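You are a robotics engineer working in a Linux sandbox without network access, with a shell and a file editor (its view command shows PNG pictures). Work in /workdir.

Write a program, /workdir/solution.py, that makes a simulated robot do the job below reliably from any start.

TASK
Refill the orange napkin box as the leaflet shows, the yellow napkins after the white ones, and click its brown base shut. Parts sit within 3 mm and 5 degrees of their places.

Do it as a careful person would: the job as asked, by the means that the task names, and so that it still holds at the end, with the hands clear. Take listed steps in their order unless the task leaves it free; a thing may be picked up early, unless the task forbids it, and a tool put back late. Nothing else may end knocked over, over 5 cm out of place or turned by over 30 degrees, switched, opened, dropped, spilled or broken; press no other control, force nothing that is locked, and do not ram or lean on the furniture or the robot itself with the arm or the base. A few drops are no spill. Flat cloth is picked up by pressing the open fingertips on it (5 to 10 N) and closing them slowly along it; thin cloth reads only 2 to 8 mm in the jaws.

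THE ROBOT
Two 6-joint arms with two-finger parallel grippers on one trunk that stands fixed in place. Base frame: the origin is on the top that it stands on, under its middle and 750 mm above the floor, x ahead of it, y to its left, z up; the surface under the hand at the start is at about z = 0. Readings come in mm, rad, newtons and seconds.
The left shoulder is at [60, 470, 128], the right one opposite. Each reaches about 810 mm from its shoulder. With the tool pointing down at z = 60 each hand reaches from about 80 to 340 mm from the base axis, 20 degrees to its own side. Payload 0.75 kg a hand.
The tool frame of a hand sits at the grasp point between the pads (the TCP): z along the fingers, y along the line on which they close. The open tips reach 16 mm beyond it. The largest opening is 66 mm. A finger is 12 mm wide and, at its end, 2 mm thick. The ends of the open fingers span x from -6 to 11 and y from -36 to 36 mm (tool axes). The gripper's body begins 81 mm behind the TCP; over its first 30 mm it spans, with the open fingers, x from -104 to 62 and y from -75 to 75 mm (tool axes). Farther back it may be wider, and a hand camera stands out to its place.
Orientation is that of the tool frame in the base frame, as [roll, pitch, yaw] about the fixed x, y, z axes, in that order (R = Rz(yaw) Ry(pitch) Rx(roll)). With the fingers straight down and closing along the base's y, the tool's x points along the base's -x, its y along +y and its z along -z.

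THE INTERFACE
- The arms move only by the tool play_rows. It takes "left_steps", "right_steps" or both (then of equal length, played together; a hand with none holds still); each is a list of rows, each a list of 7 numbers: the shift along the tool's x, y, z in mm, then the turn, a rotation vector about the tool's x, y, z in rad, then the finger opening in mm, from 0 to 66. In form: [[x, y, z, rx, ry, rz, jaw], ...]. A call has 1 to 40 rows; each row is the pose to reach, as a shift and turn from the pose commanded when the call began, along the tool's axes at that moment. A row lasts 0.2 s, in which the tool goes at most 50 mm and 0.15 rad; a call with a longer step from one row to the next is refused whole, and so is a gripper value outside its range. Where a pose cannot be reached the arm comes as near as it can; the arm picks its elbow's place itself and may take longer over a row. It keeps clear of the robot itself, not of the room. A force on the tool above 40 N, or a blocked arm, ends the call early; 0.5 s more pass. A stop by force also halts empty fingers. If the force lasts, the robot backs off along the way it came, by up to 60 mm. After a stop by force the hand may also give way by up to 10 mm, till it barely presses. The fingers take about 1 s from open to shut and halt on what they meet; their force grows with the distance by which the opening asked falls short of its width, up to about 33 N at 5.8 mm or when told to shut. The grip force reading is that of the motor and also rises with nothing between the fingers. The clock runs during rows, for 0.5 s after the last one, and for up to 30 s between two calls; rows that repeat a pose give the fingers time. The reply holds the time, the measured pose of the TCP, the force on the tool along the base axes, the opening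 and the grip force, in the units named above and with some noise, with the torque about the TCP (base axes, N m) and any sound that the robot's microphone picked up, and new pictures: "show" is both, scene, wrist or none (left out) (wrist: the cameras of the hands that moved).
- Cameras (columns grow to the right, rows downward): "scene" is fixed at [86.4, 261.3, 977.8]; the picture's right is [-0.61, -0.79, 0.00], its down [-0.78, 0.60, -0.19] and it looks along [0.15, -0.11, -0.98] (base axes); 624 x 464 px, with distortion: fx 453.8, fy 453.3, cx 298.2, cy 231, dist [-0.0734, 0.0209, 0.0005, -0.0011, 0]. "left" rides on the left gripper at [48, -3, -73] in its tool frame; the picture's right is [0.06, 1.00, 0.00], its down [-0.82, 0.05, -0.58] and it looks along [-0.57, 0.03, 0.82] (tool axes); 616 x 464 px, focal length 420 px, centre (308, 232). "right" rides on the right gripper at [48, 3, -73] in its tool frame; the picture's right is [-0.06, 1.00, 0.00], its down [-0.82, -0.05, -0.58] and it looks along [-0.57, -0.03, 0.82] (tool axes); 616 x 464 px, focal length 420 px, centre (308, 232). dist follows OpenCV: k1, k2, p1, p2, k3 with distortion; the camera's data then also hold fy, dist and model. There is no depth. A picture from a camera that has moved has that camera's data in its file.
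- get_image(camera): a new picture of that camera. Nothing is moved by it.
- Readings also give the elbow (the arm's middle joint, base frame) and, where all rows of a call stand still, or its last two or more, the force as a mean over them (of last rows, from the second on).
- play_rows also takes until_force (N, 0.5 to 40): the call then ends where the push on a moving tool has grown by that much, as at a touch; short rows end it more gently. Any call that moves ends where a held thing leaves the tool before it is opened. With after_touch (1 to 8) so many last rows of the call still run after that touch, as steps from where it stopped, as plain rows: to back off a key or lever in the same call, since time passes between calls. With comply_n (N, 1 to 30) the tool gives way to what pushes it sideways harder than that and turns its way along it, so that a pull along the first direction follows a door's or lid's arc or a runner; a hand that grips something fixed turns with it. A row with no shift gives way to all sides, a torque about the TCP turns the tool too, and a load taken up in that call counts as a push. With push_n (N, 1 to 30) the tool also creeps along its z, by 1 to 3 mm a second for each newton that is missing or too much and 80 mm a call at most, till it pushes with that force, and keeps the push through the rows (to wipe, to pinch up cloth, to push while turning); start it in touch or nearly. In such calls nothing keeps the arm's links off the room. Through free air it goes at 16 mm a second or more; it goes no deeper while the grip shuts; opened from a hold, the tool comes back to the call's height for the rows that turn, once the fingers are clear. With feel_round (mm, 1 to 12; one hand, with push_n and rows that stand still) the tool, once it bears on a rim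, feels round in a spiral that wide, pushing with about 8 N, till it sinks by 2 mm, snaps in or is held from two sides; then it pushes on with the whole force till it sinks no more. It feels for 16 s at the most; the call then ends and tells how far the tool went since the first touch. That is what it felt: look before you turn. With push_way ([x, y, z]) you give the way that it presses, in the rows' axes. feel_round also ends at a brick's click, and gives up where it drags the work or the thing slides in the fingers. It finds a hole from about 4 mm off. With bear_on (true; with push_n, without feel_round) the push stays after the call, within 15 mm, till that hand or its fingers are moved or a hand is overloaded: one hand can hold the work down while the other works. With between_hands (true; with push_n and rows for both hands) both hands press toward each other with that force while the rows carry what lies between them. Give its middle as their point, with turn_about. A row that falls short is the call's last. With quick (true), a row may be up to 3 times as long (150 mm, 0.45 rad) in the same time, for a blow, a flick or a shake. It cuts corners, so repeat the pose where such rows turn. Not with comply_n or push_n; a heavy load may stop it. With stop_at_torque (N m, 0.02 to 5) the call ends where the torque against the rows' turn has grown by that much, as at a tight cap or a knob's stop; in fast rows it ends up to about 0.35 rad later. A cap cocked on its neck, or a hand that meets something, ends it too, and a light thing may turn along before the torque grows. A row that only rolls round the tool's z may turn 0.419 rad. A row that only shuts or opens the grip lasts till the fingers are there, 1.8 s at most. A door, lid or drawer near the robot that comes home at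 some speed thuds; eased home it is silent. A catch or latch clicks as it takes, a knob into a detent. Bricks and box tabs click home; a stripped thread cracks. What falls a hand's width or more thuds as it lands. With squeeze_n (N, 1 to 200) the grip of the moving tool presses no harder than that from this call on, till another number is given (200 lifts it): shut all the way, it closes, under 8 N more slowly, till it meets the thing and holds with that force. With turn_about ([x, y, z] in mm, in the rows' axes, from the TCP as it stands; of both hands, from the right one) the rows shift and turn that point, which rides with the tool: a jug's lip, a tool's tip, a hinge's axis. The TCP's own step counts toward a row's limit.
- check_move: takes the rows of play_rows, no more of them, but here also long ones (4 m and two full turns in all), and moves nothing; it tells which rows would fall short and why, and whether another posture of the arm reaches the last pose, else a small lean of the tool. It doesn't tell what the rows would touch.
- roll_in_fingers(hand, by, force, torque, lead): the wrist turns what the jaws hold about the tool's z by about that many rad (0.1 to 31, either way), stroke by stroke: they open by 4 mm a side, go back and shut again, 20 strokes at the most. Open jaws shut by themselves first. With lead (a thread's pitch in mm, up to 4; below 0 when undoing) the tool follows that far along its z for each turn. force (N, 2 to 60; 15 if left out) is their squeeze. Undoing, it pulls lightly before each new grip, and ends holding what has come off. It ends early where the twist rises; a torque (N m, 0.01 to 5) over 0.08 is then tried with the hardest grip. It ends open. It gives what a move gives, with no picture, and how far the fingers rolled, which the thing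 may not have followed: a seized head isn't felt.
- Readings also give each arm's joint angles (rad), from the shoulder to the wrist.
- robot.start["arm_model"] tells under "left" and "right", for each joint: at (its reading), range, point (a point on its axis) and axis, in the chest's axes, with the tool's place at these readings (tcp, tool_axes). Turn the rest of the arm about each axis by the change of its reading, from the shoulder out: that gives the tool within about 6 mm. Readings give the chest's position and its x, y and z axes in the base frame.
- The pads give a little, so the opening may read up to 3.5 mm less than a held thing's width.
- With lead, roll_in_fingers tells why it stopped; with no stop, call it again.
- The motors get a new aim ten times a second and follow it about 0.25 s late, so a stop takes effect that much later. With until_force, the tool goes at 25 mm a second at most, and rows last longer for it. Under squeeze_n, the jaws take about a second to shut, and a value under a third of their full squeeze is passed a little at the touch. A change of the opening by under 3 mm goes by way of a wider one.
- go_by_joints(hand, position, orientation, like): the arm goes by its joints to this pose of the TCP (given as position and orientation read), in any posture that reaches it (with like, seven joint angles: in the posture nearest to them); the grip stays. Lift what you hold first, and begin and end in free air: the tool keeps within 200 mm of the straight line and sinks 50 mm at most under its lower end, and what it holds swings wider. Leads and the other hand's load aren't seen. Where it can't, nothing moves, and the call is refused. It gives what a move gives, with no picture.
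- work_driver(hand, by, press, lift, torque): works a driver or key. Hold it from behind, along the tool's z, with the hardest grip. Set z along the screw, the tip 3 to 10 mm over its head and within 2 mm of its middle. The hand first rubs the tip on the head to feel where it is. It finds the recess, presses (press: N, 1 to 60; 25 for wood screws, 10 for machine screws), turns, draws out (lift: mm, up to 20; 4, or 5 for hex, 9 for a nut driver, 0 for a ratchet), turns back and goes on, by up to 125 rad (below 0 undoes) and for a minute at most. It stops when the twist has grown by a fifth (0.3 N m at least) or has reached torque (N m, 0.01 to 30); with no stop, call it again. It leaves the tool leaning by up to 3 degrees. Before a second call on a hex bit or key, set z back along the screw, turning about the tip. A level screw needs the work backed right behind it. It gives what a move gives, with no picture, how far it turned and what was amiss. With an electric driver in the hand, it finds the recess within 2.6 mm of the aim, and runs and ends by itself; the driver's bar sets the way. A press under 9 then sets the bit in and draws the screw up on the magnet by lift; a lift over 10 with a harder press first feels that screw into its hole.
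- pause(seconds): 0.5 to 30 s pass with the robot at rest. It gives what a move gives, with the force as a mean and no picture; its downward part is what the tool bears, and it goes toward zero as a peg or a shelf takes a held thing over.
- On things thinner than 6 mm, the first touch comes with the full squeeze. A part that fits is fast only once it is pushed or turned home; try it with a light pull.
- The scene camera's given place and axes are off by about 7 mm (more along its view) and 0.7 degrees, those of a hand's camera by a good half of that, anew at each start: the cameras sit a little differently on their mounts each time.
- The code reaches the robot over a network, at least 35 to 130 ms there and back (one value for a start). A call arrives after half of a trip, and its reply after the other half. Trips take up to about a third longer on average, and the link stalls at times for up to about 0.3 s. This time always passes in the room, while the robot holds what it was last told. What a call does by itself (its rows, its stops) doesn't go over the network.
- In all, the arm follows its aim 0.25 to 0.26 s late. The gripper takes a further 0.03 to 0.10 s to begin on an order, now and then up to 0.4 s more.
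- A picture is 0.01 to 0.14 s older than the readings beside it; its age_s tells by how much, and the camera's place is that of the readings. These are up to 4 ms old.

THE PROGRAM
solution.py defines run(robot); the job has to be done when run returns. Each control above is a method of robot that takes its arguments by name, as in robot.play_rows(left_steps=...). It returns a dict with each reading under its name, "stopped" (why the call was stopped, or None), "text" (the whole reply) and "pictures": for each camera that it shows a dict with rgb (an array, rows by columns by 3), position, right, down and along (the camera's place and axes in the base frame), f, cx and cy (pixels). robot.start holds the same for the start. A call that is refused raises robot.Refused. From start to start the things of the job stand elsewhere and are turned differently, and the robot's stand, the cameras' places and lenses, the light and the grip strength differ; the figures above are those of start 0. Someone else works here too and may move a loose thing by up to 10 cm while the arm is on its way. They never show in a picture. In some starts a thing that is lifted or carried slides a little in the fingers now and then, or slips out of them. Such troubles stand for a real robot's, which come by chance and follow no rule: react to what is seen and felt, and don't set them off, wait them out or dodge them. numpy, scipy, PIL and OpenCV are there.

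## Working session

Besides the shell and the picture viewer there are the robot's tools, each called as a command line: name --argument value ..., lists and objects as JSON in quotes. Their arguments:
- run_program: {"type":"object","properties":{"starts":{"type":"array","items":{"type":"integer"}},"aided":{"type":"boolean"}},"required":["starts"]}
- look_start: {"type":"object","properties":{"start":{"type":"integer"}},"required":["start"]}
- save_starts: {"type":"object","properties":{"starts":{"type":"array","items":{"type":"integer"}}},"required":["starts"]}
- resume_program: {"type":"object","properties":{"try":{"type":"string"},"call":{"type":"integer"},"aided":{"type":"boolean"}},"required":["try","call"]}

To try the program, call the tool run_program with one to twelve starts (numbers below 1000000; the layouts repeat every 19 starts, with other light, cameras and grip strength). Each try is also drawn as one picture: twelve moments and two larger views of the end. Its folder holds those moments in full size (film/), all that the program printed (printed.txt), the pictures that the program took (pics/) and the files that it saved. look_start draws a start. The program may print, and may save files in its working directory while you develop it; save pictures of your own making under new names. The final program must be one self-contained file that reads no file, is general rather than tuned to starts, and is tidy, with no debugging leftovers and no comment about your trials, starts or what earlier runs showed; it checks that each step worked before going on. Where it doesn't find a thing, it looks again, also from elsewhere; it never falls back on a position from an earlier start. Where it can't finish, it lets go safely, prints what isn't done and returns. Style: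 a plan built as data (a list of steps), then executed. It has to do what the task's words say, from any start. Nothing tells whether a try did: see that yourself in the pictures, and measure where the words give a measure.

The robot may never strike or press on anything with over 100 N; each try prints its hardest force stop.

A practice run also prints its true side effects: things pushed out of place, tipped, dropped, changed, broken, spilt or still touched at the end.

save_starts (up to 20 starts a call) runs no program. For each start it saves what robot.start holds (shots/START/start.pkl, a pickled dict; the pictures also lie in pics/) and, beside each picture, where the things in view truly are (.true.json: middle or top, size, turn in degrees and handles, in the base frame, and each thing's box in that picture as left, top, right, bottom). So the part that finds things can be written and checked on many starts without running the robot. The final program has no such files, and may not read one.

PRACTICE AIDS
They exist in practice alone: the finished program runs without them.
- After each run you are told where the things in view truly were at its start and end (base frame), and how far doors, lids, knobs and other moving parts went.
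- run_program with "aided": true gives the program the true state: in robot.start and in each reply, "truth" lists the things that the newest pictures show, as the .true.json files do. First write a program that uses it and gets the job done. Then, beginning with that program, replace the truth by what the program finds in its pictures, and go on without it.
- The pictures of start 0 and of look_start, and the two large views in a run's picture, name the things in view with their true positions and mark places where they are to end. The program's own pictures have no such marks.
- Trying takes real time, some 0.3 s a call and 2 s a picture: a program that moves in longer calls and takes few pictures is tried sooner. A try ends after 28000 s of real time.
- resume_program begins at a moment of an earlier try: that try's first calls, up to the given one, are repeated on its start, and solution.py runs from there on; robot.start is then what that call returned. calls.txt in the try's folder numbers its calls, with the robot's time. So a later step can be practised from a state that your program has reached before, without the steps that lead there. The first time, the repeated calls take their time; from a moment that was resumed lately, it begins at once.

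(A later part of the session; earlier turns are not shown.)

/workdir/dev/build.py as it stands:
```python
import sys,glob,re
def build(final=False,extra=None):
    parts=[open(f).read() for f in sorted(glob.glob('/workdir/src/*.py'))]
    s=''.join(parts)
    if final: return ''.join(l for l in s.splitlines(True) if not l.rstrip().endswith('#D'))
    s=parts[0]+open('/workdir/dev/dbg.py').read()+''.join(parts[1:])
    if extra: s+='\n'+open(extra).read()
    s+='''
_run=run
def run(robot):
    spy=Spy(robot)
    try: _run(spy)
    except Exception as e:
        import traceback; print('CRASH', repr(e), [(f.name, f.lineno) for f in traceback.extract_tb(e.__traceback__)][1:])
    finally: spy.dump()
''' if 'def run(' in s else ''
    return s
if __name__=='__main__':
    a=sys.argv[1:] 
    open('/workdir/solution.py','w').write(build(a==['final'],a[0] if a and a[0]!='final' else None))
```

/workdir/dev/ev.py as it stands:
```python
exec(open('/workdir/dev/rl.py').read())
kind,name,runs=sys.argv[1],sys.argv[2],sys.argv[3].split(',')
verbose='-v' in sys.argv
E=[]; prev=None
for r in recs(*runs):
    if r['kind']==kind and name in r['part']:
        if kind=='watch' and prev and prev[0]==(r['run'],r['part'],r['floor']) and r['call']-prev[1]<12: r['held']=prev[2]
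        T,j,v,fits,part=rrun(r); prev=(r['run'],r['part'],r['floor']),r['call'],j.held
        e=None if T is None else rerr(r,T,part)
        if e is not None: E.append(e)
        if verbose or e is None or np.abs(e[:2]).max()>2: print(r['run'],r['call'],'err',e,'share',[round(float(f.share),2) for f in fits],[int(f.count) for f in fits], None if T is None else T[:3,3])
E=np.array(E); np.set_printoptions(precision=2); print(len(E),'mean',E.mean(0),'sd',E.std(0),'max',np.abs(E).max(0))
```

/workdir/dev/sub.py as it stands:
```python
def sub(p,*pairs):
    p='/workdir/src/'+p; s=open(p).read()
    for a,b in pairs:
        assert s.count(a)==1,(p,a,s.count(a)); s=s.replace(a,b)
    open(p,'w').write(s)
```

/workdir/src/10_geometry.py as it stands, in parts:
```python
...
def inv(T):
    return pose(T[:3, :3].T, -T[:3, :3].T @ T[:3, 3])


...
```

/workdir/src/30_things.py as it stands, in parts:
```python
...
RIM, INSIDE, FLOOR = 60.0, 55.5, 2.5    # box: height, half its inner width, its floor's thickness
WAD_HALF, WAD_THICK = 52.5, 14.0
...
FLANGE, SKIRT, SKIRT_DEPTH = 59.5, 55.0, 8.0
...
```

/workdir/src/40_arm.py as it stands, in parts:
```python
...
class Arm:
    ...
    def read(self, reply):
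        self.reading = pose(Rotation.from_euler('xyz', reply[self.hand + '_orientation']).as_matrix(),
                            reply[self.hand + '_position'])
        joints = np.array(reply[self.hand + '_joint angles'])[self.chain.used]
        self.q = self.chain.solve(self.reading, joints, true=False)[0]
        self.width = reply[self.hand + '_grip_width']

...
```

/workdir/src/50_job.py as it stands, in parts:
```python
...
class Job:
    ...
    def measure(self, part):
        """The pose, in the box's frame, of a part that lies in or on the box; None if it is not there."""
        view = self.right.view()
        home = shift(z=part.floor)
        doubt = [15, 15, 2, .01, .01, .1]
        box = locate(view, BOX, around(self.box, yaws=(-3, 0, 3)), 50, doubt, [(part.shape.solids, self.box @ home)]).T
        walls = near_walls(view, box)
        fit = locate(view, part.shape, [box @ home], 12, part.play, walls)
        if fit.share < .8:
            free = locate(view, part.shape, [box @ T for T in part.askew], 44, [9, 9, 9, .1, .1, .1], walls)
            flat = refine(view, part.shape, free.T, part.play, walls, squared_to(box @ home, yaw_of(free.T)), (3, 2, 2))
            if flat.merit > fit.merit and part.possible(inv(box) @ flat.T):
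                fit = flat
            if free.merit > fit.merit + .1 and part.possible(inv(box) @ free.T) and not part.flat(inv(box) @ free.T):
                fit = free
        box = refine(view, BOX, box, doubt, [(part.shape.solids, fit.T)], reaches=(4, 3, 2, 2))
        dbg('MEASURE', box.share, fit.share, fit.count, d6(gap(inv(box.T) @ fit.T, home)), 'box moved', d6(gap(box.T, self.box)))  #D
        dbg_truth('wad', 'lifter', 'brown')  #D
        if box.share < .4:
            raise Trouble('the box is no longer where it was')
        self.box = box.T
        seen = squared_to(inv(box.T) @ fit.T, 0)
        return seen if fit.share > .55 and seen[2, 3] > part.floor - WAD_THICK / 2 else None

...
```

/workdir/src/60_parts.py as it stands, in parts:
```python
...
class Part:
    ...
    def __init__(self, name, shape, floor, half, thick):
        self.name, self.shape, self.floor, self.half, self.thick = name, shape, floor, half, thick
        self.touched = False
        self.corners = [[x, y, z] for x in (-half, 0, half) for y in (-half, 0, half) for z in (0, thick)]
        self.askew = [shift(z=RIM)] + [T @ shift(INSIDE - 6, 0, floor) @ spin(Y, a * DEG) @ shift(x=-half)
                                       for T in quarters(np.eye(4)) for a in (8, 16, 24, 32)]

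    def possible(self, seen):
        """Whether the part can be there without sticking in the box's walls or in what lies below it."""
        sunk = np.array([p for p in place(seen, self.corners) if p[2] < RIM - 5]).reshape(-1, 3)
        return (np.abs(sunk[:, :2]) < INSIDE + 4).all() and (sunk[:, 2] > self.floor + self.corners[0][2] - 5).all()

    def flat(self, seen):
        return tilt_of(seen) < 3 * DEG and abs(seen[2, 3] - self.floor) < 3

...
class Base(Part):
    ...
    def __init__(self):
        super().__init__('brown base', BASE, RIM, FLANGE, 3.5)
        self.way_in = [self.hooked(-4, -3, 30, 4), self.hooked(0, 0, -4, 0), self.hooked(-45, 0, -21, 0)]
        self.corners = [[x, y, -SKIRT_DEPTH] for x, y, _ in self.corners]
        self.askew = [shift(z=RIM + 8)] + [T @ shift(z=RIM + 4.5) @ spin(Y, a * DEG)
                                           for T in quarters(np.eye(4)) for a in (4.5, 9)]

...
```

```bash
cd /workdir && python3 - <<'E'
exec(open('/workdir/dev/sub.py').read())
sub('60_parts.py',("if p[2] < RIM - 5]","if p[2] < RIM - 8]"))
E
(for p in wad lifter base; do python3 dev/ev.py measure $p 013,014,015,016,017,018,020,022,023 | cut -c1-140; done > /tmp/a.txt & for p in wad base; do python3 dev/ev.py watch $p 018,020,022,023 | grep -v start52 | tail -4 | cut -c1-140; done >/tmp/b.txt; wait; cat /tmp/a.txt /tmp/b.txt)
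```

```text
014_start3 230 err [3.  1.4 2.7 0.2] share [0.55, 0.22, 0.92] [109, 22, 110] [-5.  -1.1 48. ]
014_start4 60 err None share [0.99, 0.57, 1.0] [196, 63, 90] [10.4  0.6 16.2]
014_start4 61 err None share [0.99, 0.57, 1.0] [196, 63, 90] [ 9.7  0.5 15.9]
014_start4 68 err None share [0.99, 0.56, 1.0] [225, 63, 89] [10.9  0.7 16.1]
014_start4 75 err None share [1.0, 0.56, 1.0] [197, 63, 87] [11.2  0.7 16.2]
014_start4 82 err None share [0.99, 0.55, 1.0] [197, 61, 87] [11.5  0.1 16.1]
014_start4 89 err None share [0.98, 0.55, 1.0] [194, 61, 87] [11.4  0.2 16. ]
014_start4 96 err None share [0.95, 0.55, 1.0] [188, 61, 87] [12.2  0.5 15.9]
014_start4 107 err None share [0.93, 0.61, 1.0] [184, 45, 68] [11.3 -6.8 16.7]
014_start4 108 err None share [0.94, 0.61, 1.0] [186, 45, 68] [11.1 -6.7 16.6]
014_start4 115 err None share [0.94, 0.47, 1.0] [186, 45, 68] None
014_start4 123 err None share [0.94, 0.49, 1.0] [185, 46, 66] None
014_start4 130 err None share [0.94, 0.6, 1.0] [186, 44, 78] [11.9 -6.7 16.6]
014_start4 137 err None share [0.96, 0.6, 1.0] [190, 44, 78] [11.9 -6.6 16.7]
014_start4 144 err None share [0.89, 0.49, 1.0] [201, 45, 87] None
016_start8 74 err [-2.5  0.3  0.6  0.2] share [0.74, 1.0] [165, 63] [-2.5  0.3 16.6]
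022_start52 66 err [-3.7  2.  -1.9 -2.2] share [0.44, 0.25, 0.98] [86, 16, 60] [-11.8   2.2  35.7]
342 mean [-0.09  0.03  0.39  0.07] sd [0.61 0.47 0.3  0.3 ] max [3.71 2.04 2.71 2.25]
57 mean [ 0.16 -0.06  0.61  0.45] sd [0.44 0.44 0.11 0.28] max [1.32 1.2  0.92 1.22]
72 mean [-0.38 -0.03  0.51  0.37] sd [0.36 0.31 0.64 0.29] max [1.52 1.3  2.28 0.95]
020_start21 121 err [-2.2  0.2 -0.9 -0.2] share [0.99, 0.94, 0.74] [98, 61, 64] [ 7.3 -3.3 70.6]
020_start21 124 err [-2.2  0.1 -0.6 -0.5] share [0.99, 0.95, 0.8] [100, 63, 71] [ 5.5 -0.8 70.8]
288 mean [ 0.22 -0.09  0.1   0.  ] sd [0.68 0.76 0.57 0.36] max [3.25 6.96 5.04 1.2 ]
105 mean [-0.22 -0.05  0.31  0.15] sd [0.48 0.48 0.44 0.37] max [1.31 1.18 1.41 1.  ]
```

```bash
cd /workdir && python3 - <<'E'
exec(open('/workdir/dev/sub.py').read())
sub('60_parts.py',("self.corners = [[x, y, -SKIRT_DEPTH] for x, y, _ in self.corners]","self.corners = [[x, y, -SKIRT_DEPTH] for x, y in product((-SKIRT, 0, SKIRT), repeat=2)]"),
("[[x, y, z] for x in (-half, 0, half) for y in (-half, 0, half) for z in (0, thick)]","list(product((-half, 0, half), (-half, 0, half), (0, thick)))"))
sub('50_job.py',("return seen if fit.share > .55 and seen[2, 3] > part.floor - WAD_THICK / 2 else None","return seen if fit.share > .55 and part.possible(seen) else None"),
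('''            if flat.merit > fit.merit and part.possible(inv(box) @ flat.T):
                fit = flat
''','''            fit = max(fit, flat, key=lambda f: f.merit * part.possible(inv(box) @ f.T))
'''))
E
(for p in wad lifter base; do python3 dev/ev.py measure $p 013,014,015,016,017,018,020,022,023 | cut -c1-140 | grep -v '014_start4.*None$'; done > /tmp/a.txt & for p in base; do python3 dev/ev.py watch $p 016,017,018,020,022,023 | grep -v start52 | tail -4 | cut -c1-140; done >/tmp/b.txt; wait; cat /tmp/a.txt /tmp/b.txt)
```

```text
014_start3 230 err [3.  1.4 2.7 0.2] share [0.55, 0.22, 0.92] [109, 22, 110] [-5.  -1.1 48. ]
016_start8 74 err [-2.5  0.3  0.6  0.2] share [0.74, 1.0] [165, 63] [-2.5  0.3 16.6]
022_start52 66 err [-3.7  2.  -1.9 -2.2] share [0.44, 0.25, 0.98] [86, 16, 60] [-11.8   2.2  35.7]
342 mean [-0.09  0.03  0.39  0.07] sd [0.61 0.47 0.3  0.3 ] max [3.71 2.04 2.71 2.25]
57 mean [ 0.16 -0.06  0.61  0.45] sd [0.44 0.44 0.11 0.28] max [1.32 1.2  0.92 1.22]
72 mean [-0.37 -0.03  0.51  0.39] sd [0.33 0.31 0.64 0.26] max [1.31 1.3  2.28 0.95]
016_start8 186 err [-2.1  0.3 -1.6  0.3] share [1.0, 0.91, 0.91] [55, 216, 215] [ 5.1  0.8 84.1]
017_start7 169 err [-2.1  0.5 -1.5 -0.7] share [1.0, 0.96, 0.96] [55, 217, 226] [ 3.3  0.3 80.2]
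167 mean [-0.49  0.05 -0.05  0.06] sd [0.64 0.51 0.74 0.41] max [2.14 1.72 1.72 1.01]
```

```bash
cd /workdir && python3 dev/build.py && wc -l solution.py src/*.py && ls runs | tail -20
```

```text
  1463 solution.py
   102 src/10_geometry.py
   270 src/20_vision.py
    52 src/30_things.py
   288 src/40_arm.py
    81 src/45_routes.py
   324 src/50_job.py
   248 src/60_parts.py
    48 src/70_plan.py
  2876 total
021_start200
021_start201
021_start202
021_start203
021_start204
021_start205
021_start206
021_start207
022_start207
022_start38
022_start43
022_start44
022_start52
022_start54
023_start39
023_start44
023_start47
023_start48
023_start51
023_start52
```

```bash
cd /workdir && cat src/10_geometry.py src/20_vision.py
```

```text
"""Refill the orange napkin box: two white wads, the yellow wad, the lifter plate, then the snap base.

The left hand carries the parts. The right hand's camera watches them against the box, so every
placement is steered by what is seen and not by the arms' own readings. Lengths are in mm.
"""
from itertools import product

import cv2
import numpy as np
from scipy.spatial.transform import Rotation

X, Y, Z = np.eye(3)
DEG = np.pi / 180


class Trouble(Exception):
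    """A step did not work out."""


# ---------------------------------------------------------------- poses

def unit(v):
    v = np.asarray(v, float)
    return v / (np.linalg.norm(v, axis=-1, keepdims=True) + 1e-12)


def turn(vector):
    return cv2.Rodrigues(np.asarray(vector, float))[0]


def turn_of(R):
    return Rotation.from_matrix(R).as_rotvec()


def pose(R=None, p=(0, 0, 0)):
    T = np.eye(4)
    T[:3, :3] = np.eye(3) if R is None else R
    T[:3, 3] = p
    return T


def shift(x=0.0, y=0.0, z=0.0):
    return pose(p=(x, y, z))


def spin(axis, angle):
    return pose(turn(axis * angle))


def inv(T):
    return pose(T[:3, :3].T, -T[:3, :3].T @ T[:3, 3])


def place(T, points):
    return np.asarray(points, float) @ T[:3, :3].T + T[:3, 3]


def gap(A, B):
    """Shift and rotation vector that take pose B to pose A."""
    return np.r_[A[:3, 3] - B[:3, 3], turn_of(A[:3, :3] @ B[:3, :3].T)]


def nudged(T, d):
    return pose(turn(d[3:]) @ T[:3, :3], T[:3, 3] + d[:3])


def axes(z, x):
    z = unit(z)
    x = unit(x - z * np.dot(x, z))
    return np.column_stack([x, np.cross(z, x), z])


def heading(angle):
    return np.array([np.cos(angle), np.sin(angle), 0.0])


def yaw_of(T):
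    return np.arctan2(T[1, 0], T[0, 0])


def level(x, y, z, yaw):
    return pose(turn(Z * yaw), (x, y, z))


def tilt_of(T):
    return np.arccos(np.clip(T[2, 2], -1, 1))


def levelled(T):
    """The nearest level pose."""
    return pose(turn(np.cross(T[:3, 2], Z) / np.sinc(tilt_of(T) / np.pi)) @ T[:3, :3], T[:3, 3])


def quarters(T):
    return [T @ spin(Z, k * np.pi / 2) for k in range(4)]


def squared_to(T, yaw):
    """The pose of a square thing, turned by quarters so that its x axis is nearest to that yaw."""
    return T @ spin(Z, np.round((yaw - yaw_of(T)) / (np.pi / 2)) * np.pi / 2)


# ---------------------------------------------------------------- pictures

def band(x, a, b, c, d):
    return np.clip(np.minimum((x - a) / (b - a), (d - x) / (d - c)), 0, 1)


# Soft colour classes over log(red / green), log(green / blue) and brightness.
TONES = {
    'orange': lambda a, b, v: band(a + np.maximum(v - 150, 0) / 700, .36, .48, 1.4, 1.7) * band(b, .1, .25, 3, 4),
    'brown': lambda a, b, v: band(a, .05, .11, .42, .5) * band(a - b, .03, .09, .3, .4),
    'yellow': lambda a, b, v: band(a, -.1, 0, .33, .45) * band(b - a, .25, .45, 3, 4),
    'white': lambda a, b, v: (band(a, -.2, -.1, .22, .38) * band(b, -.3, -.2, .35, .55)
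                              * band(v, 30, 70, 300, 400)),
    'pale': lambda a, b, v: (band(a, -.13, -.08, .08, .14) * band(b, -.2, -.13, .08, .16)
                             * band(v, 45, 85, 300, 400)),
    'dark': lambda a, b, v: (band(a, -.25, -.15, .12, .22) * band(b, -.3, -.2, .15, .3)
                             * band(v, -9, -1, 90, 140)),
}


def sample(image, uv):
    uv = np.asarray(uv, np.float32)
    grid = uv.reshape(len(uv), -1, 2)
    out = cv2.remap(image, grid[..., 0], grid[..., 1], cv2.INTER_LINEAR, borderMode=cv2.BORDER_REPLICATE)
    return out.reshape(uv.shape[:-1] + image.shape[2:])


class View:
    """A picture with its camera. `grey` is the camera's colour cast, `mask` hides the own fingers."""

    def __init__(self, picture, grey=None):
        R = np.column_stack([picture['right'], picture['down'], picture['along']])
        self.pose = pose(Rotation.from_matrix(R).as_matrix(), picture['position'])
        self.f = np.array([picture['f'], picture.get('fy', picture['f'])])
        self.centre = np.array([picture['cx'], picture['cy']])
        self.dist = np.asarray(picture.get('dist', np.zeros(5)), float)
        self.raw = picture['rgb']  #D
        self.rgb = cv2.GaussianBlur(picture['rgb'].astype(np.float32), (0, 0), .7)
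        self.height, self.width = self.rgb.shape[:2]
        logs = np.log(self.rgb + 6)
        a, b = logs[..., 0] - logs[..., 1], logs[..., 1] - logs[..., 2]
        self.bright = self.rgb.max(2)
        if grey is None:
            plain = (np.abs(a) < .2) & (np.abs(b) < .3) & (self.bright > 45) & (self.bright < 200)
            grey = float(np.median(a[plain])), float(np.median(b[plain]))
        self.grey, self.a, self.b = grey, a - grey[0], b - grey[1]
        self.mask = np.zeros((self.height, self.width), bool)
        self.cache = {}

    @property
    def eye(self):
        return self.pose[:3, 3]

    def tone(self, name):
        if name not in self.cache:
            self.cache[name] = TONES[name](self.a, self.b, self.bright).astype(np.float32)
        return self.cache[name]

    def project(self, points):
        c = place(inv(self.pose), points)
        x = c[..., :2] / np.maximum(c[..., 2:], 1)
        if self.dist.any():
            k1, k2, p1, p2, k3 = self.dist
            u, v, r = x[..., :1], x[..., 1:], np.minimum((x * x).sum(-1, keepdims=True), 2)
            x = x * (1 + r * (k1 + r * (k2 + r * k3))) + np.concatenate(
                [2 * p1 * u * v + p2 * (r + 2 * u * u), p1 * (r + 2 * v * v) + 2 * p2 * u * v], -1)
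        return x * self.f + self.centre

    def shows(self, uv):
        seen = (uv > 3).all(1) & (uv[:, 0] < self.width - 4) & (uv[:, 1] < self.height - 4)
        px = uv[seen].round().astype(int)
        seen[seen] = ~self.mask[px[:, 1], px[:, 0]]
        return seen

    def edge_maps(self, tone):
        """Half-size maps, for 16 edge directions, of outlines of that colour and of edges within it."""
        if (tone, 'edges') not in self.cache:
            gx, gy = cv2.Sobel(self.rgb, -1, 1, 0) / 4, cv2.Sobel(self.rgb, -1, 0, 1) / 4
            xx, xy, yy = (gx * gx).sum(2), (gx * gy).sum(2), (gy * gy).sum(2)
            full = np.sqrt(xx + yy) + 1e-3
            strength = full / (full + 4 + .08 * self.bright) * ~self.mask
            maps = []
            for angle in np.arange(16) * np.pi / 8:
                c, s = float(np.cos(angle)), float(np.sin(angle))
                share = (xx * c * c + 2 * xy * c * s + yy * s * s) / (full * full)
                inner, outer = (cv2.warpAffine(self.tone(tone), np.float32([[1, 0, d * c], [0, 1, d * s]]),
                                               (self.width, self.height)) for d in (2.5, -2.5))
                edge = strength * share * share * share * inner
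                maps.append([cv2.GaussianBlur(cv2.dilate(m, np.ones((5, 5))), (0, 0), 1.5)[::2, ::2]
                             for m in (edge * (1 - .85 * outer), edge)])
            self.cache[tone, 'edges'] = np.array(maps, np.float32)
        return self.cache[tone, 'edges']


# ---------------------------------------------------------------- shapes, and fitting them to pictures

# Kinds of edges: the thing's colour lies only inside, at least inside, only outside, or outside a brighter ridge.
OUTLINE, CREASE, SPOT, RIDGE = range(4)


class Shape:
    """Points along a thing's edges (with the normals of the faces that meet there) and its solid blocks."""

    def __init__(self, tone):
        self.tone, self.rows, self.solids = tone, np.zeros((0, 14)), []

    def add(self, point, along, face1, face2, radius=0.0, kind=OUTLINE):
        self.rows = np.vstack([self.rows, np.r_[point, along, face1, face2, radius, kind]])

    def block(self, half, low, high, top=None, bottom=None, corner=None, kind=OUTLINE):
        """A square block; top, bottom and corner are the radii of those edges (None leaves them out)."""
        span = np.linspace(3.5 - half, half - 3.5, int(half / 2))
        for quarter in range(4):
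            out = heading(quarter * np.pi / 2)
            along = np.cross(Z, out)
            for radius, z, face in ((top, high, Z), (bottom, low, -Z)):
                for u in span if radius is not None else ():
                    self.add(out * half + along * u + Z * z - (out + face) * radius, along, out, face,
                             radius, kind)
            for z in np.arange(low + 3, high - 2, 4) if corner is not None else ():
                self.add((out + along) * (half - corner) + Z * z, Z, out, along, corner, kind)
        self.solids.append(((-half, -half, low), (half, half, high)))
        return self

    def ridges(self, out, spots, z, side=1, yaw=0.0):
        """Four straight ridges, a quarter turn apart, that far out from the middle."""
        for quarter in range(4):
            way = heading(yaw + quarter * np.pi / 2)
            for u in spots:
                self.add(way * out + np.cross(Z, way) * u + Z * z, np.cross(Z, way), side * way, Z, 0, RIDGE)
        return self

    def circle(self, middle, radius, count, kind, side=1):
        for angle in np.arange(count) * 2 * np.pi / count:
            out = heading(angle)
            self.add(np.add(middle, out * radius), np.cross(Z, out), side * out, Z, 0, kind)
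        return self


def behind(points, eye, solids, T, margin=0.0):
    """Which points are hidden from the eye by blocks that stand at pose T."""
    points = place(inv(T), points)
    ray = place(inv(T), eye) - points + 1e-9
    hidden = np.zeros(len(points), bool)
    for low, high in solids:
        a, b = (np.subtract(low, margin) - points) / ray, (np.add(high, margin) - points) / ray
        hidden |= np.maximum(np.minimum(a, b).max(1), 0) < np.minimum(np.maximum(a, b).min(1), 1)
    return hidden


def visible_edges(view, shape, T, others=()):
    """The shape's edge points that show: their kinds, places, pixels and outward directions in the picture."""
    rows = shape.rows
    points, radius, kind = place(T, rows[:, :3]), rows[:, 12:13], rows[:, 13]
    along, face1, face2 = (rows[:, k:k + 3] @ T[:3, :3].T for k in (3, 6, 9))
    sight = unit(view.eye - points)
    front1, front2 = (face1 * sight).sum(1) > 0, (face2 * sight).sum(1) > 0
    rim = (front1 != front2)[:, None]
    out = unit(np.cross(along, sight))
    out *= np.sign((out * np.where(rim, face1 + face2, face1)).sum(1))[:, None]
    points = points + np.where(rim, out, unit(face1 + face2)) * radius
    keep = np.where(kind == RIDGE, front1 & front2, rim[:, 0] | ((kind != OUTLINE) & front2))
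    keep &= ~behind(points + (face1 + face2) * (.3 + .45 * radius), view.eye, shape.solids, T)
    for solids, where in others:
        keep &= ~behind(points, view.eye, solids, where, 1.2)
    uv = view.project(points)
    normal = unit((view.project(points + along) - uv)[:, ::-1] * [1, -1])
    normal *= np.sign(((view.project(points + out) - uv) * normal).sum(1))[:, None]
    keep &= view.shows(uv)
    return kind[keep], points[keep], uv[keep], normal[keep]


def nearest_edges(view, tone, kind, uv, normal, reach):
    """For each point, how many pixels outward the best matching edge lies, and how clear it is."""
    steps = np.arange(-reach - 3, reach + 4)
    line = uv[:, None] + steps[:, None] * normal[:, None]
    aside = normal[:, None, ::-1] * [1, -1]
    colour = (sample(view.rgb, line - aside) + sample(view.rgb, line + aside)) / 2
    slope = np.linalg.norm(colour[:, 2:] - colour[:, :-2], axis=2)
    before, here, after = slope[:, 1:-3], slope[:, 2:-2], slope[:, 3:-1]
    match = sample(view.tone(tone), line)
    inner, outer = match[:, :-6], match[:, 6:]
    match = np.choose(kind.astype(int)[:, None], [inner * (1 - .85 * outer), inner, outer * (1 - .85 * inner),
                                                  outer * (colour[:, 2:-4] - colour[:, 4:-2]).sum(2).clip(0, 1)])
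    score = here / (here + 4 + .08 * colour[:, 3:-3].max(2)) * match * ((here >= before) & (here > after))
    steps = steps[3:-3]
    best = np.arange(len(uv)), (score * np.exp(-.6 * (steps / reach) ** 2)).argmax(1)
    bend = np.minimum(before[best] - 2 * here[best] + after[best], -1e-6)
    return steps[best[1]] + np.clip(.5 * (before[best] - after[best]) / bend, -.5, .5), score[best]


class Fit:
    """A pose, the share of the shape's visible edges that the picture confirms, and how many those are."""

    def __init__(self, T, share=0.0, count=0.0):
        self.T, self.share, self.count = T, share, count

    @property
    def merit(self):
        return self.share * self.count / (self.count + 12)


def refine(view, shape, T, doubt, others=(), prior=None, reaches=(9, 6, 4, 3, 2, 2)):
    """Pull a pose onto the picture's edges; `doubt` (3 shifts, 3 turns) ties it to the prior pose."""
    prior, tie = T if prior is None else prior, np.diag(1 / np.square(doubt))
    for reach in reaches:
        kind, points, uv, normal = visible_edges(view, shape, T, others)
        if len(uv) < 10:
            return Fit(T)
        offset, score = nearest_edges(view, shape.tone, kind, uv, normal, reach)
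        clear = np.clip((score - .15) / .35, 0, 1)
        G = np.stack([((view.project(points + a / 10) - uv) * normal).sum(1) * 10 for a in (X, Y, Z)], 1)
        J, step, pull = np.hstack([G, np.cross(points - T[:3, 3], G)]), np.zeros(6), tie @ gap(prior, T)
        for width in np.array([1, .5, .3, .25]) * reach:
            weighted = J.T * (clear / (1 + ((offset - J @ step) / width) ** 2) ** 2)
            step = np.linalg.solve(weighted @ J + tie, weighted @ offset + pull)
        T = nudged(T, step)
    confirmed = clear * (np.abs(offset - J @ step) < 1)
    fit = Fit(T, confirmed.mean(), confirmed.sum())
    fit.dots = uv + normal * (J @ step)[:, None], confirmed  #D
    return fit


def slide(view, shape, guesses, pixels, others=()):
    """Slide each guessed outline over the picture; gives the poses where they match best, best first."""
    r = int(pixels / 2)
    maps = np.pad(view.edge_maps(shape.tone), ((0, 0), (0, 0), (r, r), (r, r)))
    found = []
    for T in guesses:
        kind, _, uv, normal = visible_edges(view, shape, T, others)
        if len(uv) < 20:
            continue
        sector = (np.round(np.arctan2(normal[:, 1], normal[:, 0]) * 8 / np.pi) + 8 * (kind >= SPOT)) % 16
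        votes = np.zeros((2 * r + 1, 2 * r + 1), np.float32)
        for (x, y), k, inner in zip((uv / 2).round().astype(int), sector.astype(int), kind % 2):
            votes += maps[k, int(inner), y:y + 2 * r + 1, x:x + 2 * r + 1]
        y, x = np.unravel_index(votes.argmax(), votes.shape)
        c = place(inv(view.pose), T[:3, 3])
        aside = np.r_[2 * (np.array([x, y]) - r) / view.f * c[2], 0]
        found.append((votes[y, x] / (len(uv) + 15), pose(T[:3, :3], T[:3, 3] + view.pose[:3, :3] @ aside), T))
    return [(T, guess) for _, T, guess in sorted(found, key=lambda f: -f[0])]


def locate(view, shape, guesses, pixels, doubt, others=(), tries=4):
    fits = [refine(view, shape, T, doubt, others, guess)
            for T, guess in slide(view, shape, guesses, pixels, others)[:tries]]
    best = max(fits, key=lambda f: f.merit, default=Fit(guesses[0]))
    dbg_fit(view, shape, best)  #D
    return best


def around(T, lifts=(0,), yaws=(0,), tilts=(0,)):
    return [nudged(T, np.r_[0, 0, z, a * DEG, b * DEG, yaw * DEG])
            for z in lifts for yaw in yaws for a in tilts for b in tilts]


def hunt(view, shape, middle, reach, doubt):
    """Search for a level thing of any yaw within `reach` (x, y) of a point at its height."""
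    cell = np.linalg.norm(middle - view.eye) / 6
    xs, ys = (np.linspace(-r, r, 2 * int(np.ceil(r / cell)) + 1)[1::2] for r in reach)
    guesses = [level(*(middle + [x, y, 0]), yaw * DEG) for x in xs for y in ys for yaw in range(0, 90, 9)]
    return locate(view, shape, guesses, view.f[0] / 5, doubt, tries=8)


def find_near(view, shape, T):
    """Search for a level thing that should be at pose T, but may have been moved."""
    fit = locate(view, shape, around(T, (-15, 0, 15), (-8, 0, 8), (-4, 4)), 130, [40, 40, 25, .1, .1, .2])
    if fit.share < .65:
        fit = max(fit, hunt(view, shape, T[:3, 3], (110, 110), [60, 60, 15, .1, .1, .2]), key=lambda f: f.merit)
    return fit
```

```bash
cd /workdir && cat src/30_things.py src/40_arm.py src/45_routes.py
```

```text
# ---------------------------------------------------------------- the things of the job

RIM, INSIDE, FLOOR = 60.0, 55.5, 2.5    # box: height, half its inner width, its floor's thickness
WAD_HALF, WAD_THICK = 52.5, 14.0
BOARD, PEDESTAL = 8.0, 38.0             # heights on which the lifter and the base's flange lie
FLANGE, SKIRT, SKIRT_DEPTH = 59.5, 55.0, 8.0
RING, RING_TOP = 22.5, 14.3
RACK_MIDDLE, RACK_HALF = np.array([284, 0, 25]), np.array([70, 42, 25])     # from the pedestal's foot
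RACK = [(RACK_MIDDLE - RACK_HALF, RACK_MIDDLE + RACK_HALF * [1, 1, .5])]
STANDING = pose(axes(X, -Z), Z * 61) @ shift(z=-WAD_THICK / 2)      # a wad in the rack: its own x points down

BOX = Shape('orange').block(58, 0, RIM, top=.35, bottom=1.7, corner=3.1).ridges(55.6, range(-52, 53, 4), RIM, -1)
COVERED_BOX = (Shape('orange').block(58, 0, RIM - 2.2, bottom=1.7, corner=3.1)
               .block(58, 0, RIM - 2.2, top=0, kind=SPOT).block(FLANGE, RIM, RIM + 3.5))
LIFTER = (Shape('dark').block(52, 0, 2, top=.3, kind=CREASE)
          .circle(Z * RING_TOP, RING, 36, RIDGE).circle(Z * RING_TOP, 19.7, 36, RIDGE, -1)
          .ridges(.8, range(27, 64, 4), 5, 1, np.pi / 4).ridges(-.8, range(27, 64, 4), 5, -1, np.pi / 4)
          .block(18, 2, RING_TOP - .5))
BASE = Shape('brown').block(FLANGE, 0, 3.5, top=.7, bottom=.7).block(SKIRT, -SKIRT_DEPTH, 0, bottom=.4)
for foot in range(4):
    BASE.circle(heading((foot + .5) * np.pi / 2) * 62.3 + Z * 5, 8, 32, SPOT)

# The inner face of a fully open finger, in the tool's frame.
FINGER = np.array([[17.1, 53.4, -26], [9.4, 33, 16.5], [-.8, 33, 16.3], [-16.4, 37.2, -26]])


def near_walls(view, box):
    """The walls that can hide what lies in the box: those that the camera sees from outside."""
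    return [([((57, -58, 0), (58, 58, RIM + 1))], T) for T in quarters(box) if place(inv(T), view.eye)[0] > INSIDE]


def finger_outlines(eye):
    shape = Shape('dark')
    for corners in (FINGER, FINGER * [1, -1, 1]):
        for a, b in zip(corners, corners[1:]):
            for point in a + np.linspace(.08, .92, int(np.linalg.norm(b - a) / 1.2))[:, None] * (b - a):
                sight = unit(eye - point)
                out = unit(np.cross(b - a, sight))
                out *= np.sign(out @ (point - corners.mean(0)))
                shape.add(point, unit(b - a), unit(out + sight), unit(out - sight), kind=CREASE)
    return shape


def finger_mask(view):
    mask = np.zeros((view.height, view.width), np.uint8)
    for corners in (FINGER, FINGER * [1, -1, 1]):
        uv = view.project(corners)
        uv[[0, 3]] = uv[[1, 2]] + unit(uv[[0, 3]] - uv[[1, 2]]) * 900
        cv2.fillPoly(mask, [uv.round().astype(np.int32)], 1)
    return cv2.dilate(mask, np.ones((9, 9))) > 0


# ---------------------------------------------------------------- the arms

# Points on the outside of a hand, in the tool's frame: fingertips, rail, camera mounts and wrist.
HAND = np.array([[4, y, 16] for y in (-35, 35)]
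                + [[x, y, z] for x in (-35, 0, 35) for y in (-75, 0, 75) for z in (-81, -111)]
                + [[x, y, z] for x in (-104, 62) for y in (-25, 25) for z in (-81, -135)]
                + [[x, y, z] for x in (-35, 35) for y in (-35, 35) for z in (-170, -225)], float)

TIPS = shift(4.3, 0, 16.4)      # the middle between the fingertips

RUN_UP = np.array([8, 16, 16, 10, 10, 10]) / 1000           # turns after which the joints slide evenly
SOFTNESS = np.array([5, 3.5, 3.5, 15, 15, 15]) / 1000       # rad for each N m


def hand_blocks(width):
    """Blocks that enclose the hand at that opening, in the tool's frame."""
    blocks = [((-104, -75, -140), (62, 75, -81))]
    for x, out, low, high in (((-8, 16), 13, -10, 18), ((-22, 24), 31, -81, -10)):
        near, far = width / 2 - 2, width / 2 + out
        blocks += [((x[0], near, low), (x[1], far, high)), ((x[0], -far, low), (x[1], -near, high))]
    return blocks


class Chain:
    """An arm's six joints. `offsets` are the joints' reading errors, as far as they turn the tool."""

    def __init__(self, start, hand):
        model = start['arm_model'][hand]
        chest = pose(np.transpose(start['chest axes']), start['chest position'])
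        self.used = np.any(model['axis'], axis=1)
        self.zero = np.array(model['at'])[self.used]
        self.low, self.high = np.array(model['range'])[self.used].T
        self.axis = unit(np.array(model['axis'])[self.used] @ chest[:3, :3].T)
        self.point = place(chest, model['point'])[self.used]
        tip = chest @ pose(np.transpose(model['tool_axes']), model['tcp'])
        self.tip = pose(Rotation.from_matrix(tip[:3, :3]).as_matrix(), tip[:3, 3])
        self.offsets = np.zeros(6)

    def forward(self, q):
        """The tool's pose as it reads, and the joints' axes and places."""
        R, p, axis, point = np.eye(3), np.zeros(3), np.zeros((6, 3)), np.zeros((6, 3))
        for k, angle in enumerate(q - self.zero):
            axis[k], point[k] = R @ self.axis[k], R @ self.point[k] + p
            R = R @ turn(self.axis[k] * angle)
            p = point[k] - R @ self.point[k]
        return pose(R, p) @ self.tip, axis, point

    def tool(self, q, true=True):
        T, axis, point = self.forward(q)
        sweep = np.cross(axis, T[:3, 3] - point)
        if true:
            turned, axis, _ = self.forward(q + self.offsets)
            T[:3, :3] = turned[:3, :3]
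        return T, np.hstack([sweep, axis]).T

    def solve(self, T, q, true=True, limited=True):
        """Joint angles near q that give the pose, and by how many mm they miss it."""
        scale, slack = np.repeat([1.0, 200.0], 3), np.repeat([-.03, -.03 if limited else 9], 3)
        for _ in range(30):
            reached, J = self.tool(q, true)
            miss = gap(T, reached) * scale
            if np.linalg.norm(miss) < .05:
                break
            J = J * scale[:, None]
            step = np.linalg.solve(J.T @ J + 16 * np.eye(6), J.T @ miss)
            q = np.clip(q + step / max(1, np.abs(step).max() / .5), self.low - slack, self.high + slack)
        return q, np.linalg.norm(miss)

    def posture(self, T):
        """Joint angles for a pose. The wrist is always bent the same way, so it never passes its straight posture."""
        wrist = T[:3, 3] - 200 * T[:3, 2] - self.point[1]
        q = np.array([np.arctan2(wrist[1], wrist[0]) * np.sign(self.axis[0, 2]), 0, 1.5, 0, .8, 0])
        q[5] = turn_of(self.forward(q)[0][:3, :3].T @ T[:3, :3])[2] * np.sign(self.axis[5] @ self.tip[:3, 2])
        q = self.solve(T, q, limited=False)[0]
        if q[4] < 0:
            q = q * [1, 1, 1, 1, -1, 1] + np.array([0, 0, 0, 1, 0, 1]) * np.pi
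        return self.solve(T, np.clip((q + np.pi) % (2 * np.pi) - np.pi, self.low, self.high))[0]

    def levers(self, q):
        """The lever of the hand's weight about each joint, in units of 100 mm."""
        T, axis, point = self.forward(q)
        return np.cross(axis, place(T, (-10, 0, -100)) - point)[:, 2] / 100


class Drag:
    """How far each joint's command must lead it: sag under the hand's weight, and friction. Learnt on the way."""

    def __init__(self, chain):
        self.chain = chain
        self.terms = np.array([[0, 0, 3, 0], [8, 6.5, 5, 2.6], [-7, 0, 2, 1.2],
                               [0, 7, 1.5, 2], [0, 10, 3, 0], [0, 0, 2.5, 0]]) / 1000
        self.doubt = np.array([np.diag(np.square(np.array(d) / 1000)) for d in (
            [1, 0, 1, 0], [4, 1.5, 3, .7], [4, 1, 2, .5], [2, 3, 1, 1], [2, 3, 1, 1], [2, 0, 1, 0])])

    def factors(self, q, way):
        lever = self.chain.levers(q)
        return np.column_stack([np.ones(6), lever, way, way * np.abs(lever)])

    def lead(self, q, way=np.zeros(6)):
        return (self.terms * self.factors(q, way)).sum(1)

    def learn(self, q, lead, way):
        for k in np.flatnonzero(way):
            P, H = self.doubt[k], self.factors(q, way)[k]
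            surprise = lead[k] - H @ self.terms[k]
            if abs(surprise) < .04:
                P[0, 0] += 1e-6
                gain = P @ H / (H @ P @ H + 1.5e-6)
                self.terms[k] += gain * surprise
                P -= np.outer(gain, H @ P)


class Arm:
    """One arm with its hand and camera. It drives each joint past its friction to make it arrive."""

    def __init__(self, robot, hand):
        self.robot, self.hand, self.chain = robot, hand, Chain(robot.start, hand)
        self.jaw, self.heard, self.partner = 66.0, '', None
        self.offset_doubt = np.diag(np.square(np.array([1, 1, 1, 3, 2, 3]) * DEG))
        self.drag = Drag(self.chain)
        self.read(robot.start)
        self.command = self.reading
        self.fit_camera(robot.start['pictures'][hand])

    def take(self, reply):
        """Note the reply to a move. The resting arm creeps, so its readings are renewed too."""
        self.reply = reply
        self.heard += ' '.join(line for line in reply['text'].splitlines() if line.startswith('heard'))
        self.read(reply)
        self.partner.read(reply)

    def read(self, reply):
        self.reading = pose(Rotation.from_euler('xyz', reply[self.hand + '_orientation']).as_matrix(),
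                            reply[self.hand + '_position'])
        joints = np.array(reply[self.hand + '_joint angles'])[self.chain.used]
        self.q = self.chain.solve(self.reading, joints, true=False)[0]
        self.width = reply[self.hand + '_grip_width']

    @property
    def tool(self):
        return self.chain.tool(self.q)[0]

    def body(self, q, load=()):
        """Points on the hand, on what it carries (tool frame) and along the forearm."""
        T, _, joints = self.chain.forward(q)
        return np.vstack([place(T, np.vstack([HAND, *load])), np.linspace(joints[2], joints[4], 6)])

    def fit_camera(self, picture):
        """Find where the camera sits on the hand from the outline of the open fingers."""
        view = View(picture)
        view.pose = inv(self.reading) @ view.pose
        fit = locate(view, finger_outlines(view.eye), [shift(x, 0, z) for x in (-6, 0, 6) for z in range(-15, 16, 3)],
                     40, [5, 5, 5, .003, .003, .003], tries=16)
        dbg(self.hand, 'fingers', fit.share, d6(gap(fit.T, np.eye(4))))  #D
        view.pose = self.mount = inv(fit.T) @ view.pose if fit.share > .3 else view.pose
        self.grey, self.mask = view.grey, finger_mask(view)

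    def view(self):
        view = View(self.robot.get_image(camera=self.hand)['pictures'][self.hand], self.grey)
        view.pose, view.mask = self.tool @ self.mount, self.mask
        return view

    def learn_turn(self, seen, true, doubt):
        """A thing was seen at one pose and truly stands turned like the other: correct the joint offsets."""
        in_tool, J = inv(self.tool) @ seen, self.chain.tool(self.q)[1][3:]
        P = self.offset_doubt + np.eye(6) * (.2 * DEG) ** 2
        gain = P @ J.T @ np.linalg.inv(J @ P @ J.T + np.diag(np.square(doubt)))
        self.chain.offsets = self.chain.offsets + gain @ gap(true, seen)[3:]
        self.offset_doubt = P - gain @ J @ P
        return self.tool @ in_tool

    def play(self, poses, jaws):
        """Send commanded poses as rows."""
        for first in range(0, len(poses), 40):
            steps = [inv(self.command) @ T for T in poses[first:first + 40]]
            rows = [np.r_[S[:3, 3], turn_of(S[:3, :3]), jaw].tolist() for S, jaw in zip(steps, jaws[first:])]
            self.take(self.robot.play_rows(**{self.hand + '_steps': rows}))
            self.command, self.jaw = poses[first + len(rows) - 1], rows[-1][6]
            self.check()

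    def check(self):
        if self.reply['stopped']:
            self.command = self.reading
            self.drag.doubt[:, 0, 0] += 1e-4
            raise Trouble(f'the {self.hand} arm was stopped: {self.reply["stopped"]}')

    def follow(self, path, jaw=None, pace=1.0, free=True):
        """Run along a list of joint angles, then leave the motors at the middle of their friction."""
        knots = np.array([self.q] + list(path))
        tips = [self.chain.forward(q)[0] for q in knots]
        spans = [gap(B, A) for A, B in zip(tips, tips[1:])]
        cost = np.cumsum([0] + [max(np.linalg.norm(d[:3]) / 26, np.linalg.norm(d[3:]) / .08,
                                    np.abs(dq).max() / .15, .8) for d, dq in zip(spans, np.diff(knots, axis=0))])
        rows = cost[-1] / pace
        ramp = min(3.0, max(rows, 1.0))
        times = np.linspace(0, 1, int(np.ceil(rows + ramp)) * 2 + 1)[1::2]
        speed = np.minimum(np.minimum(times, 1 - times) * len(times) / ramp, 1)
        joints = np.array([np.interp(np.cumsum(speed) / speed.sum() * cost[-1], cost, k) for k in knots.T]).T
        ways, way, turned, run = [], np.zeros(6), self.q, self.q
        for q in joints:
            moved = np.abs(q - turned) > .0008
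            run = np.where(moved & (np.sign(q - turned) != way), turned, run)
            way, turned = np.where(moved, np.sign(q - turned), way), np.where(moved, q, turned)
            ways.append(way)
        sent = [q + self.drag.lead(q, way) for q, way in zip(joints, ways[1:] + ways[-1:])]
        poses = []
        for q in sent + sent[-1:] * 2 + [joints[-1] + self.drag.lead(joints[-1])]:
            poses += between(poses[-1] if poses else self.command, self.chain.forward(q)[0], 48, .14)
        jaws = np.interp(range(1, len(poses) + 1), [0, len(sent)], [self.jaw, self.jaw if jaw is None else jaw])
        self.play(poses, jaws)
        if np.linalg.norm(gap(self.reading, tips[-1])[:3]) > 25:
            raise Trouble(f'the {self.hand} arm fell short')
        if free:
            self.drag.learn(self.q, sent[-1] - self.q, way * (np.abs(joints[-1] - run) > .7 * RUN_UP))

    def line(self, *targets):
        """Joint angles along straight lines through these poses."""
        path, q, at = [], self.q, self.tool
        for target in targets:
            for T in between(at, target, 15, .06):
                q, miss = self.chain.solve(T, q)
                if miss > 6:
                    raise Trouble(f'the {self.hand} arm cannot reach {T[:3, 3].round()}')
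                path.append(q)
            at = target
        return path

    def move(self, *targets, **options):
        self.follow(self.line(*targets), **options)
        dbg('  moved', self.hand, d6(gap(self.tool, targets[-1])))  #D

    def settle(self, T, within=np.inf, jaw=None):
        """Arrive at a pose in free air as exactly as the joints allow: each takes a short run-up from above."""
        for _ in range(3):
            path = self.line(T)
            down = np.linalg.lstsq(self.chain.tool(path[-1])[1], [0, 0, -1, 0, 0, 0], rcond=1e-5)[0]
            run_up = RUN_UP * np.where(down < -2e-4, -1, 1)
            self.follow(path[:-2] + [path[-1] - run_up, path[-1] - run_up, path[-1]], jaw)
            dbg('  settled', self.hand, d6(gap(self.tool, T)))  #D
            if np.linalg.norm(gap(self.tool, T)[:3]) < within:
                return

    def swing(self, q, splits=2):
        """Go to a posture by the joints, in free air."""
        sent, like = q + self.drag.lead(q, np.sign(q - self.q) * (np.abs(q - self.q) > .01)), np.zeros(7)
        T, like[self.chain.used] = self.chain.forward(sent)[0], sent
        try:
            self.take(self.robot.go_by_joints(
                hand=self.hand, position=T[:3, 3].tolist(), like=like.tolist(),
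                orientation=Rotation.from_matrix(T[:3, :3]).as_euler('xyz').tolist()))
        except self.robot.Refused as refusal:
            dbg('  refused', refusal)  #D
            if not splits:
                raise Trouble(f'the {self.hand} arm finds no way: {refusal}')
            self.swing((self.q + q) / 2, splits - 1)
            return self.swing(q, splits - 1)
        self.command = T
        dbg('  swing', self.hand, (self.q / DEG).round(), (self.q - q) * 1000, self.reply['time_s'])  #D
        self.check()

    def rest(self):
        """Command the pose in which the arm stands. A slip that stopped the last call may stop this one too."""
        try:
            self.swing(self.q)
        except Trouble:
            self.swing(self.q)

    def wind_up(self):
        """How far the soft joints are wound up for each newton with which the fingertips lean straight down."""
        T, J = self.chain.tool(self.q)
        return SOFTNESS * (J.T @ np.r_[-Z, np.cross(T[:3, :3] @ TIPS[:3, 3], -Z)]) / 1000

    def press(self, force):
        target = self.chain.forward(self.q + self.drag.lead(self.q) + force * self.wind_up())[0]
        poses = between(self.command, target, 4, .02) + [target] * 2
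        self.play(poses, [self.jaw] * len(poses))

    def grip(self, jaw):
        self.play([self.command] * 2, [jaw] * 2)


def between(A, B, step, angle):
    """Evenly spaced poses from A (left out) to B."""
    d = gap(B, A)
    count = int(max(np.linalg.norm(d[:3]) / step, np.linalg.norm(d[3:]) / angle)) + 1
    return [nudged(A, d * k / count) for k in range(1, count + 1)]



# ---------------------------------------------------------------- postures and routes

NOTHING = np.zeros((0, 3))
STRETCHED = .4      # an elbow bent by less than this makes the arm hard to steer


def looking(target, azimuth, elevation, distance):
    """The tool pose from which its camera sees the target from that direction and distance."""
    ahead, pitch = heading(azimuth), elevation + 35 * DEG
    sight = ahead * np.cos(elevation) - Z * np.sin(elevation)
    R = axes(ahead * np.cos(pitch) - Z * np.sin(pitch), -ahead * np.sin(pitch) - Z * np.cos(pitch))
    return pose(R, target - sight * (distance - 87))


def spacing(points, other):
    return np.linalg.norm(points[:, None] - other, axis=2).min(initial=np.inf)


class Room:
    """What stands about the arms. `board` is the refill board's frame: at its pedestal, x toward the rack."""

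    def __init__(self, board):
        self.board = board

    def crowding(self, points, other):
        """By how many mm these points come too near the trunk, the leaflet, the rack or the other arm."""
        x, y, z = points.T
        off_rack = np.maximum(np.abs(place(inv(self.board), points) - RACK_MIDDLE) - RACK_HALF, 0)
        return max(0, 105 - np.hypot(x, y).min(), (x - self.board[0, 3] - 80 - .5 * z).max(),
                   25 - np.linalg.norm(off_rack[2:], axis=1).min(), 75 - spacing(points, other))

    def rate(self, arm, poses, other=NOTHING):
        """A cost for passing through the poses, low where the arm is at ease and has room; and its first posture."""
        cost = 0
        first = q = arm.chain.posture(poses[0])
        for T in poses:
            before, (q, miss) = q, arm.chain.solve(T, q)
            limit = np.minimum(q - arm.chain.low, arm.chain.high - q).min()
            cost = max(cost, miss + 12 * max(0, .5 - q[4]) + 8 * max(0, .4 - limit) + 2 * max(0, .9 - q[2])
                       + 15 * max(0, STRETCHED - q[2]) + self.crowding(arm.body(q), other) / 6
                       + np.abs(q - before).max())
        return cost, first

    def go(self, arm, options, needed=NOTHING):
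        """Travel to the easiest of these (pose, penalty), clear of the room that the other arm has or will need."""
        other = np.vstack([arm.partner.body(arm.partner.q), needed])
        rated = [(*self.rate(arm, [T], other), T, penalty) for T, penalty in options]
        cost, q, T, _ = min(rated, key=lambda r: r[0] + r[3] + .3 * np.abs(r[1] - arm.q).max())
        dbg('go', arm.hand, cost, (q / DEG).round())  #D
        if cost > 15:
            raise Trouble(f'the {arm.hand} arm cannot get there')
        self.travel(arm, T, q, 150)

    def travel(self, arm, T, q, height, load=()):
        """Go to pose T in a posture near q, with hand and load above that height on the way."""
        def stations(q, backs):
            """Postures above that one, and drawn back toward the shoulder, with the cost of each detour."""
            at, lowest = arm.chain.tool(q)[0], arm.body(q, load)[:, 2].min()
            homeward = unit((arm.chain.point[0] - at[:3, 3]) * [1, 1, 0])
            for extra, back in product((0, 40, 90), backs):
                k, miss = arm.chain.solve(shift(*homeward * back + max(0, height + extra - lowest) * Z) @ at, q)
                yield k, (extra + back) / 8 + 10 * miss + 300 * max(0, STRETCHED - k[2])

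        other, goal, routes = arm.partner.body(arm.partner.q), arm.chain.solve(T, q)[0], []
        for (first, before), (last, after) in product(stations(arm.q, [0]), stations(goal, [0, 80])):
            for lean in (0, .25, .5):
                via = (first + last) / 2 - lean * np.eye(6)[1]
                bodies = [arm.body(k, load) for k in np.vstack([np.linspace(first, via, 8), np.linspace(via, last, 8)])]
                faults = sum(max(0, height - 8 - b[:, 2].min()) + self.crowding(b, other) for b in bodies)
                routes.append((3 * faults + before + after + 30 * lean, first, [via, last] if lean else [last], bodies))
        cost, first, stops, bodies = min(routes, key=lambda route: route[0])
        if spacing(np.vstack(bodies), other) < min(35, spacing(arm.body(arm.q, load), other) - 10):
            raise Trouble(f'the {arm.hand} arm cannot get past the other one')
        dbg('  route', cost, len(stops))  #D
        if np.abs(first - arm.q).max() > .01:
            arm.follow(np.linspace(arm.q, first, 4)[1:])
        for stop in stops:
            arm.swing(stop)
        arm.settle(T)
```

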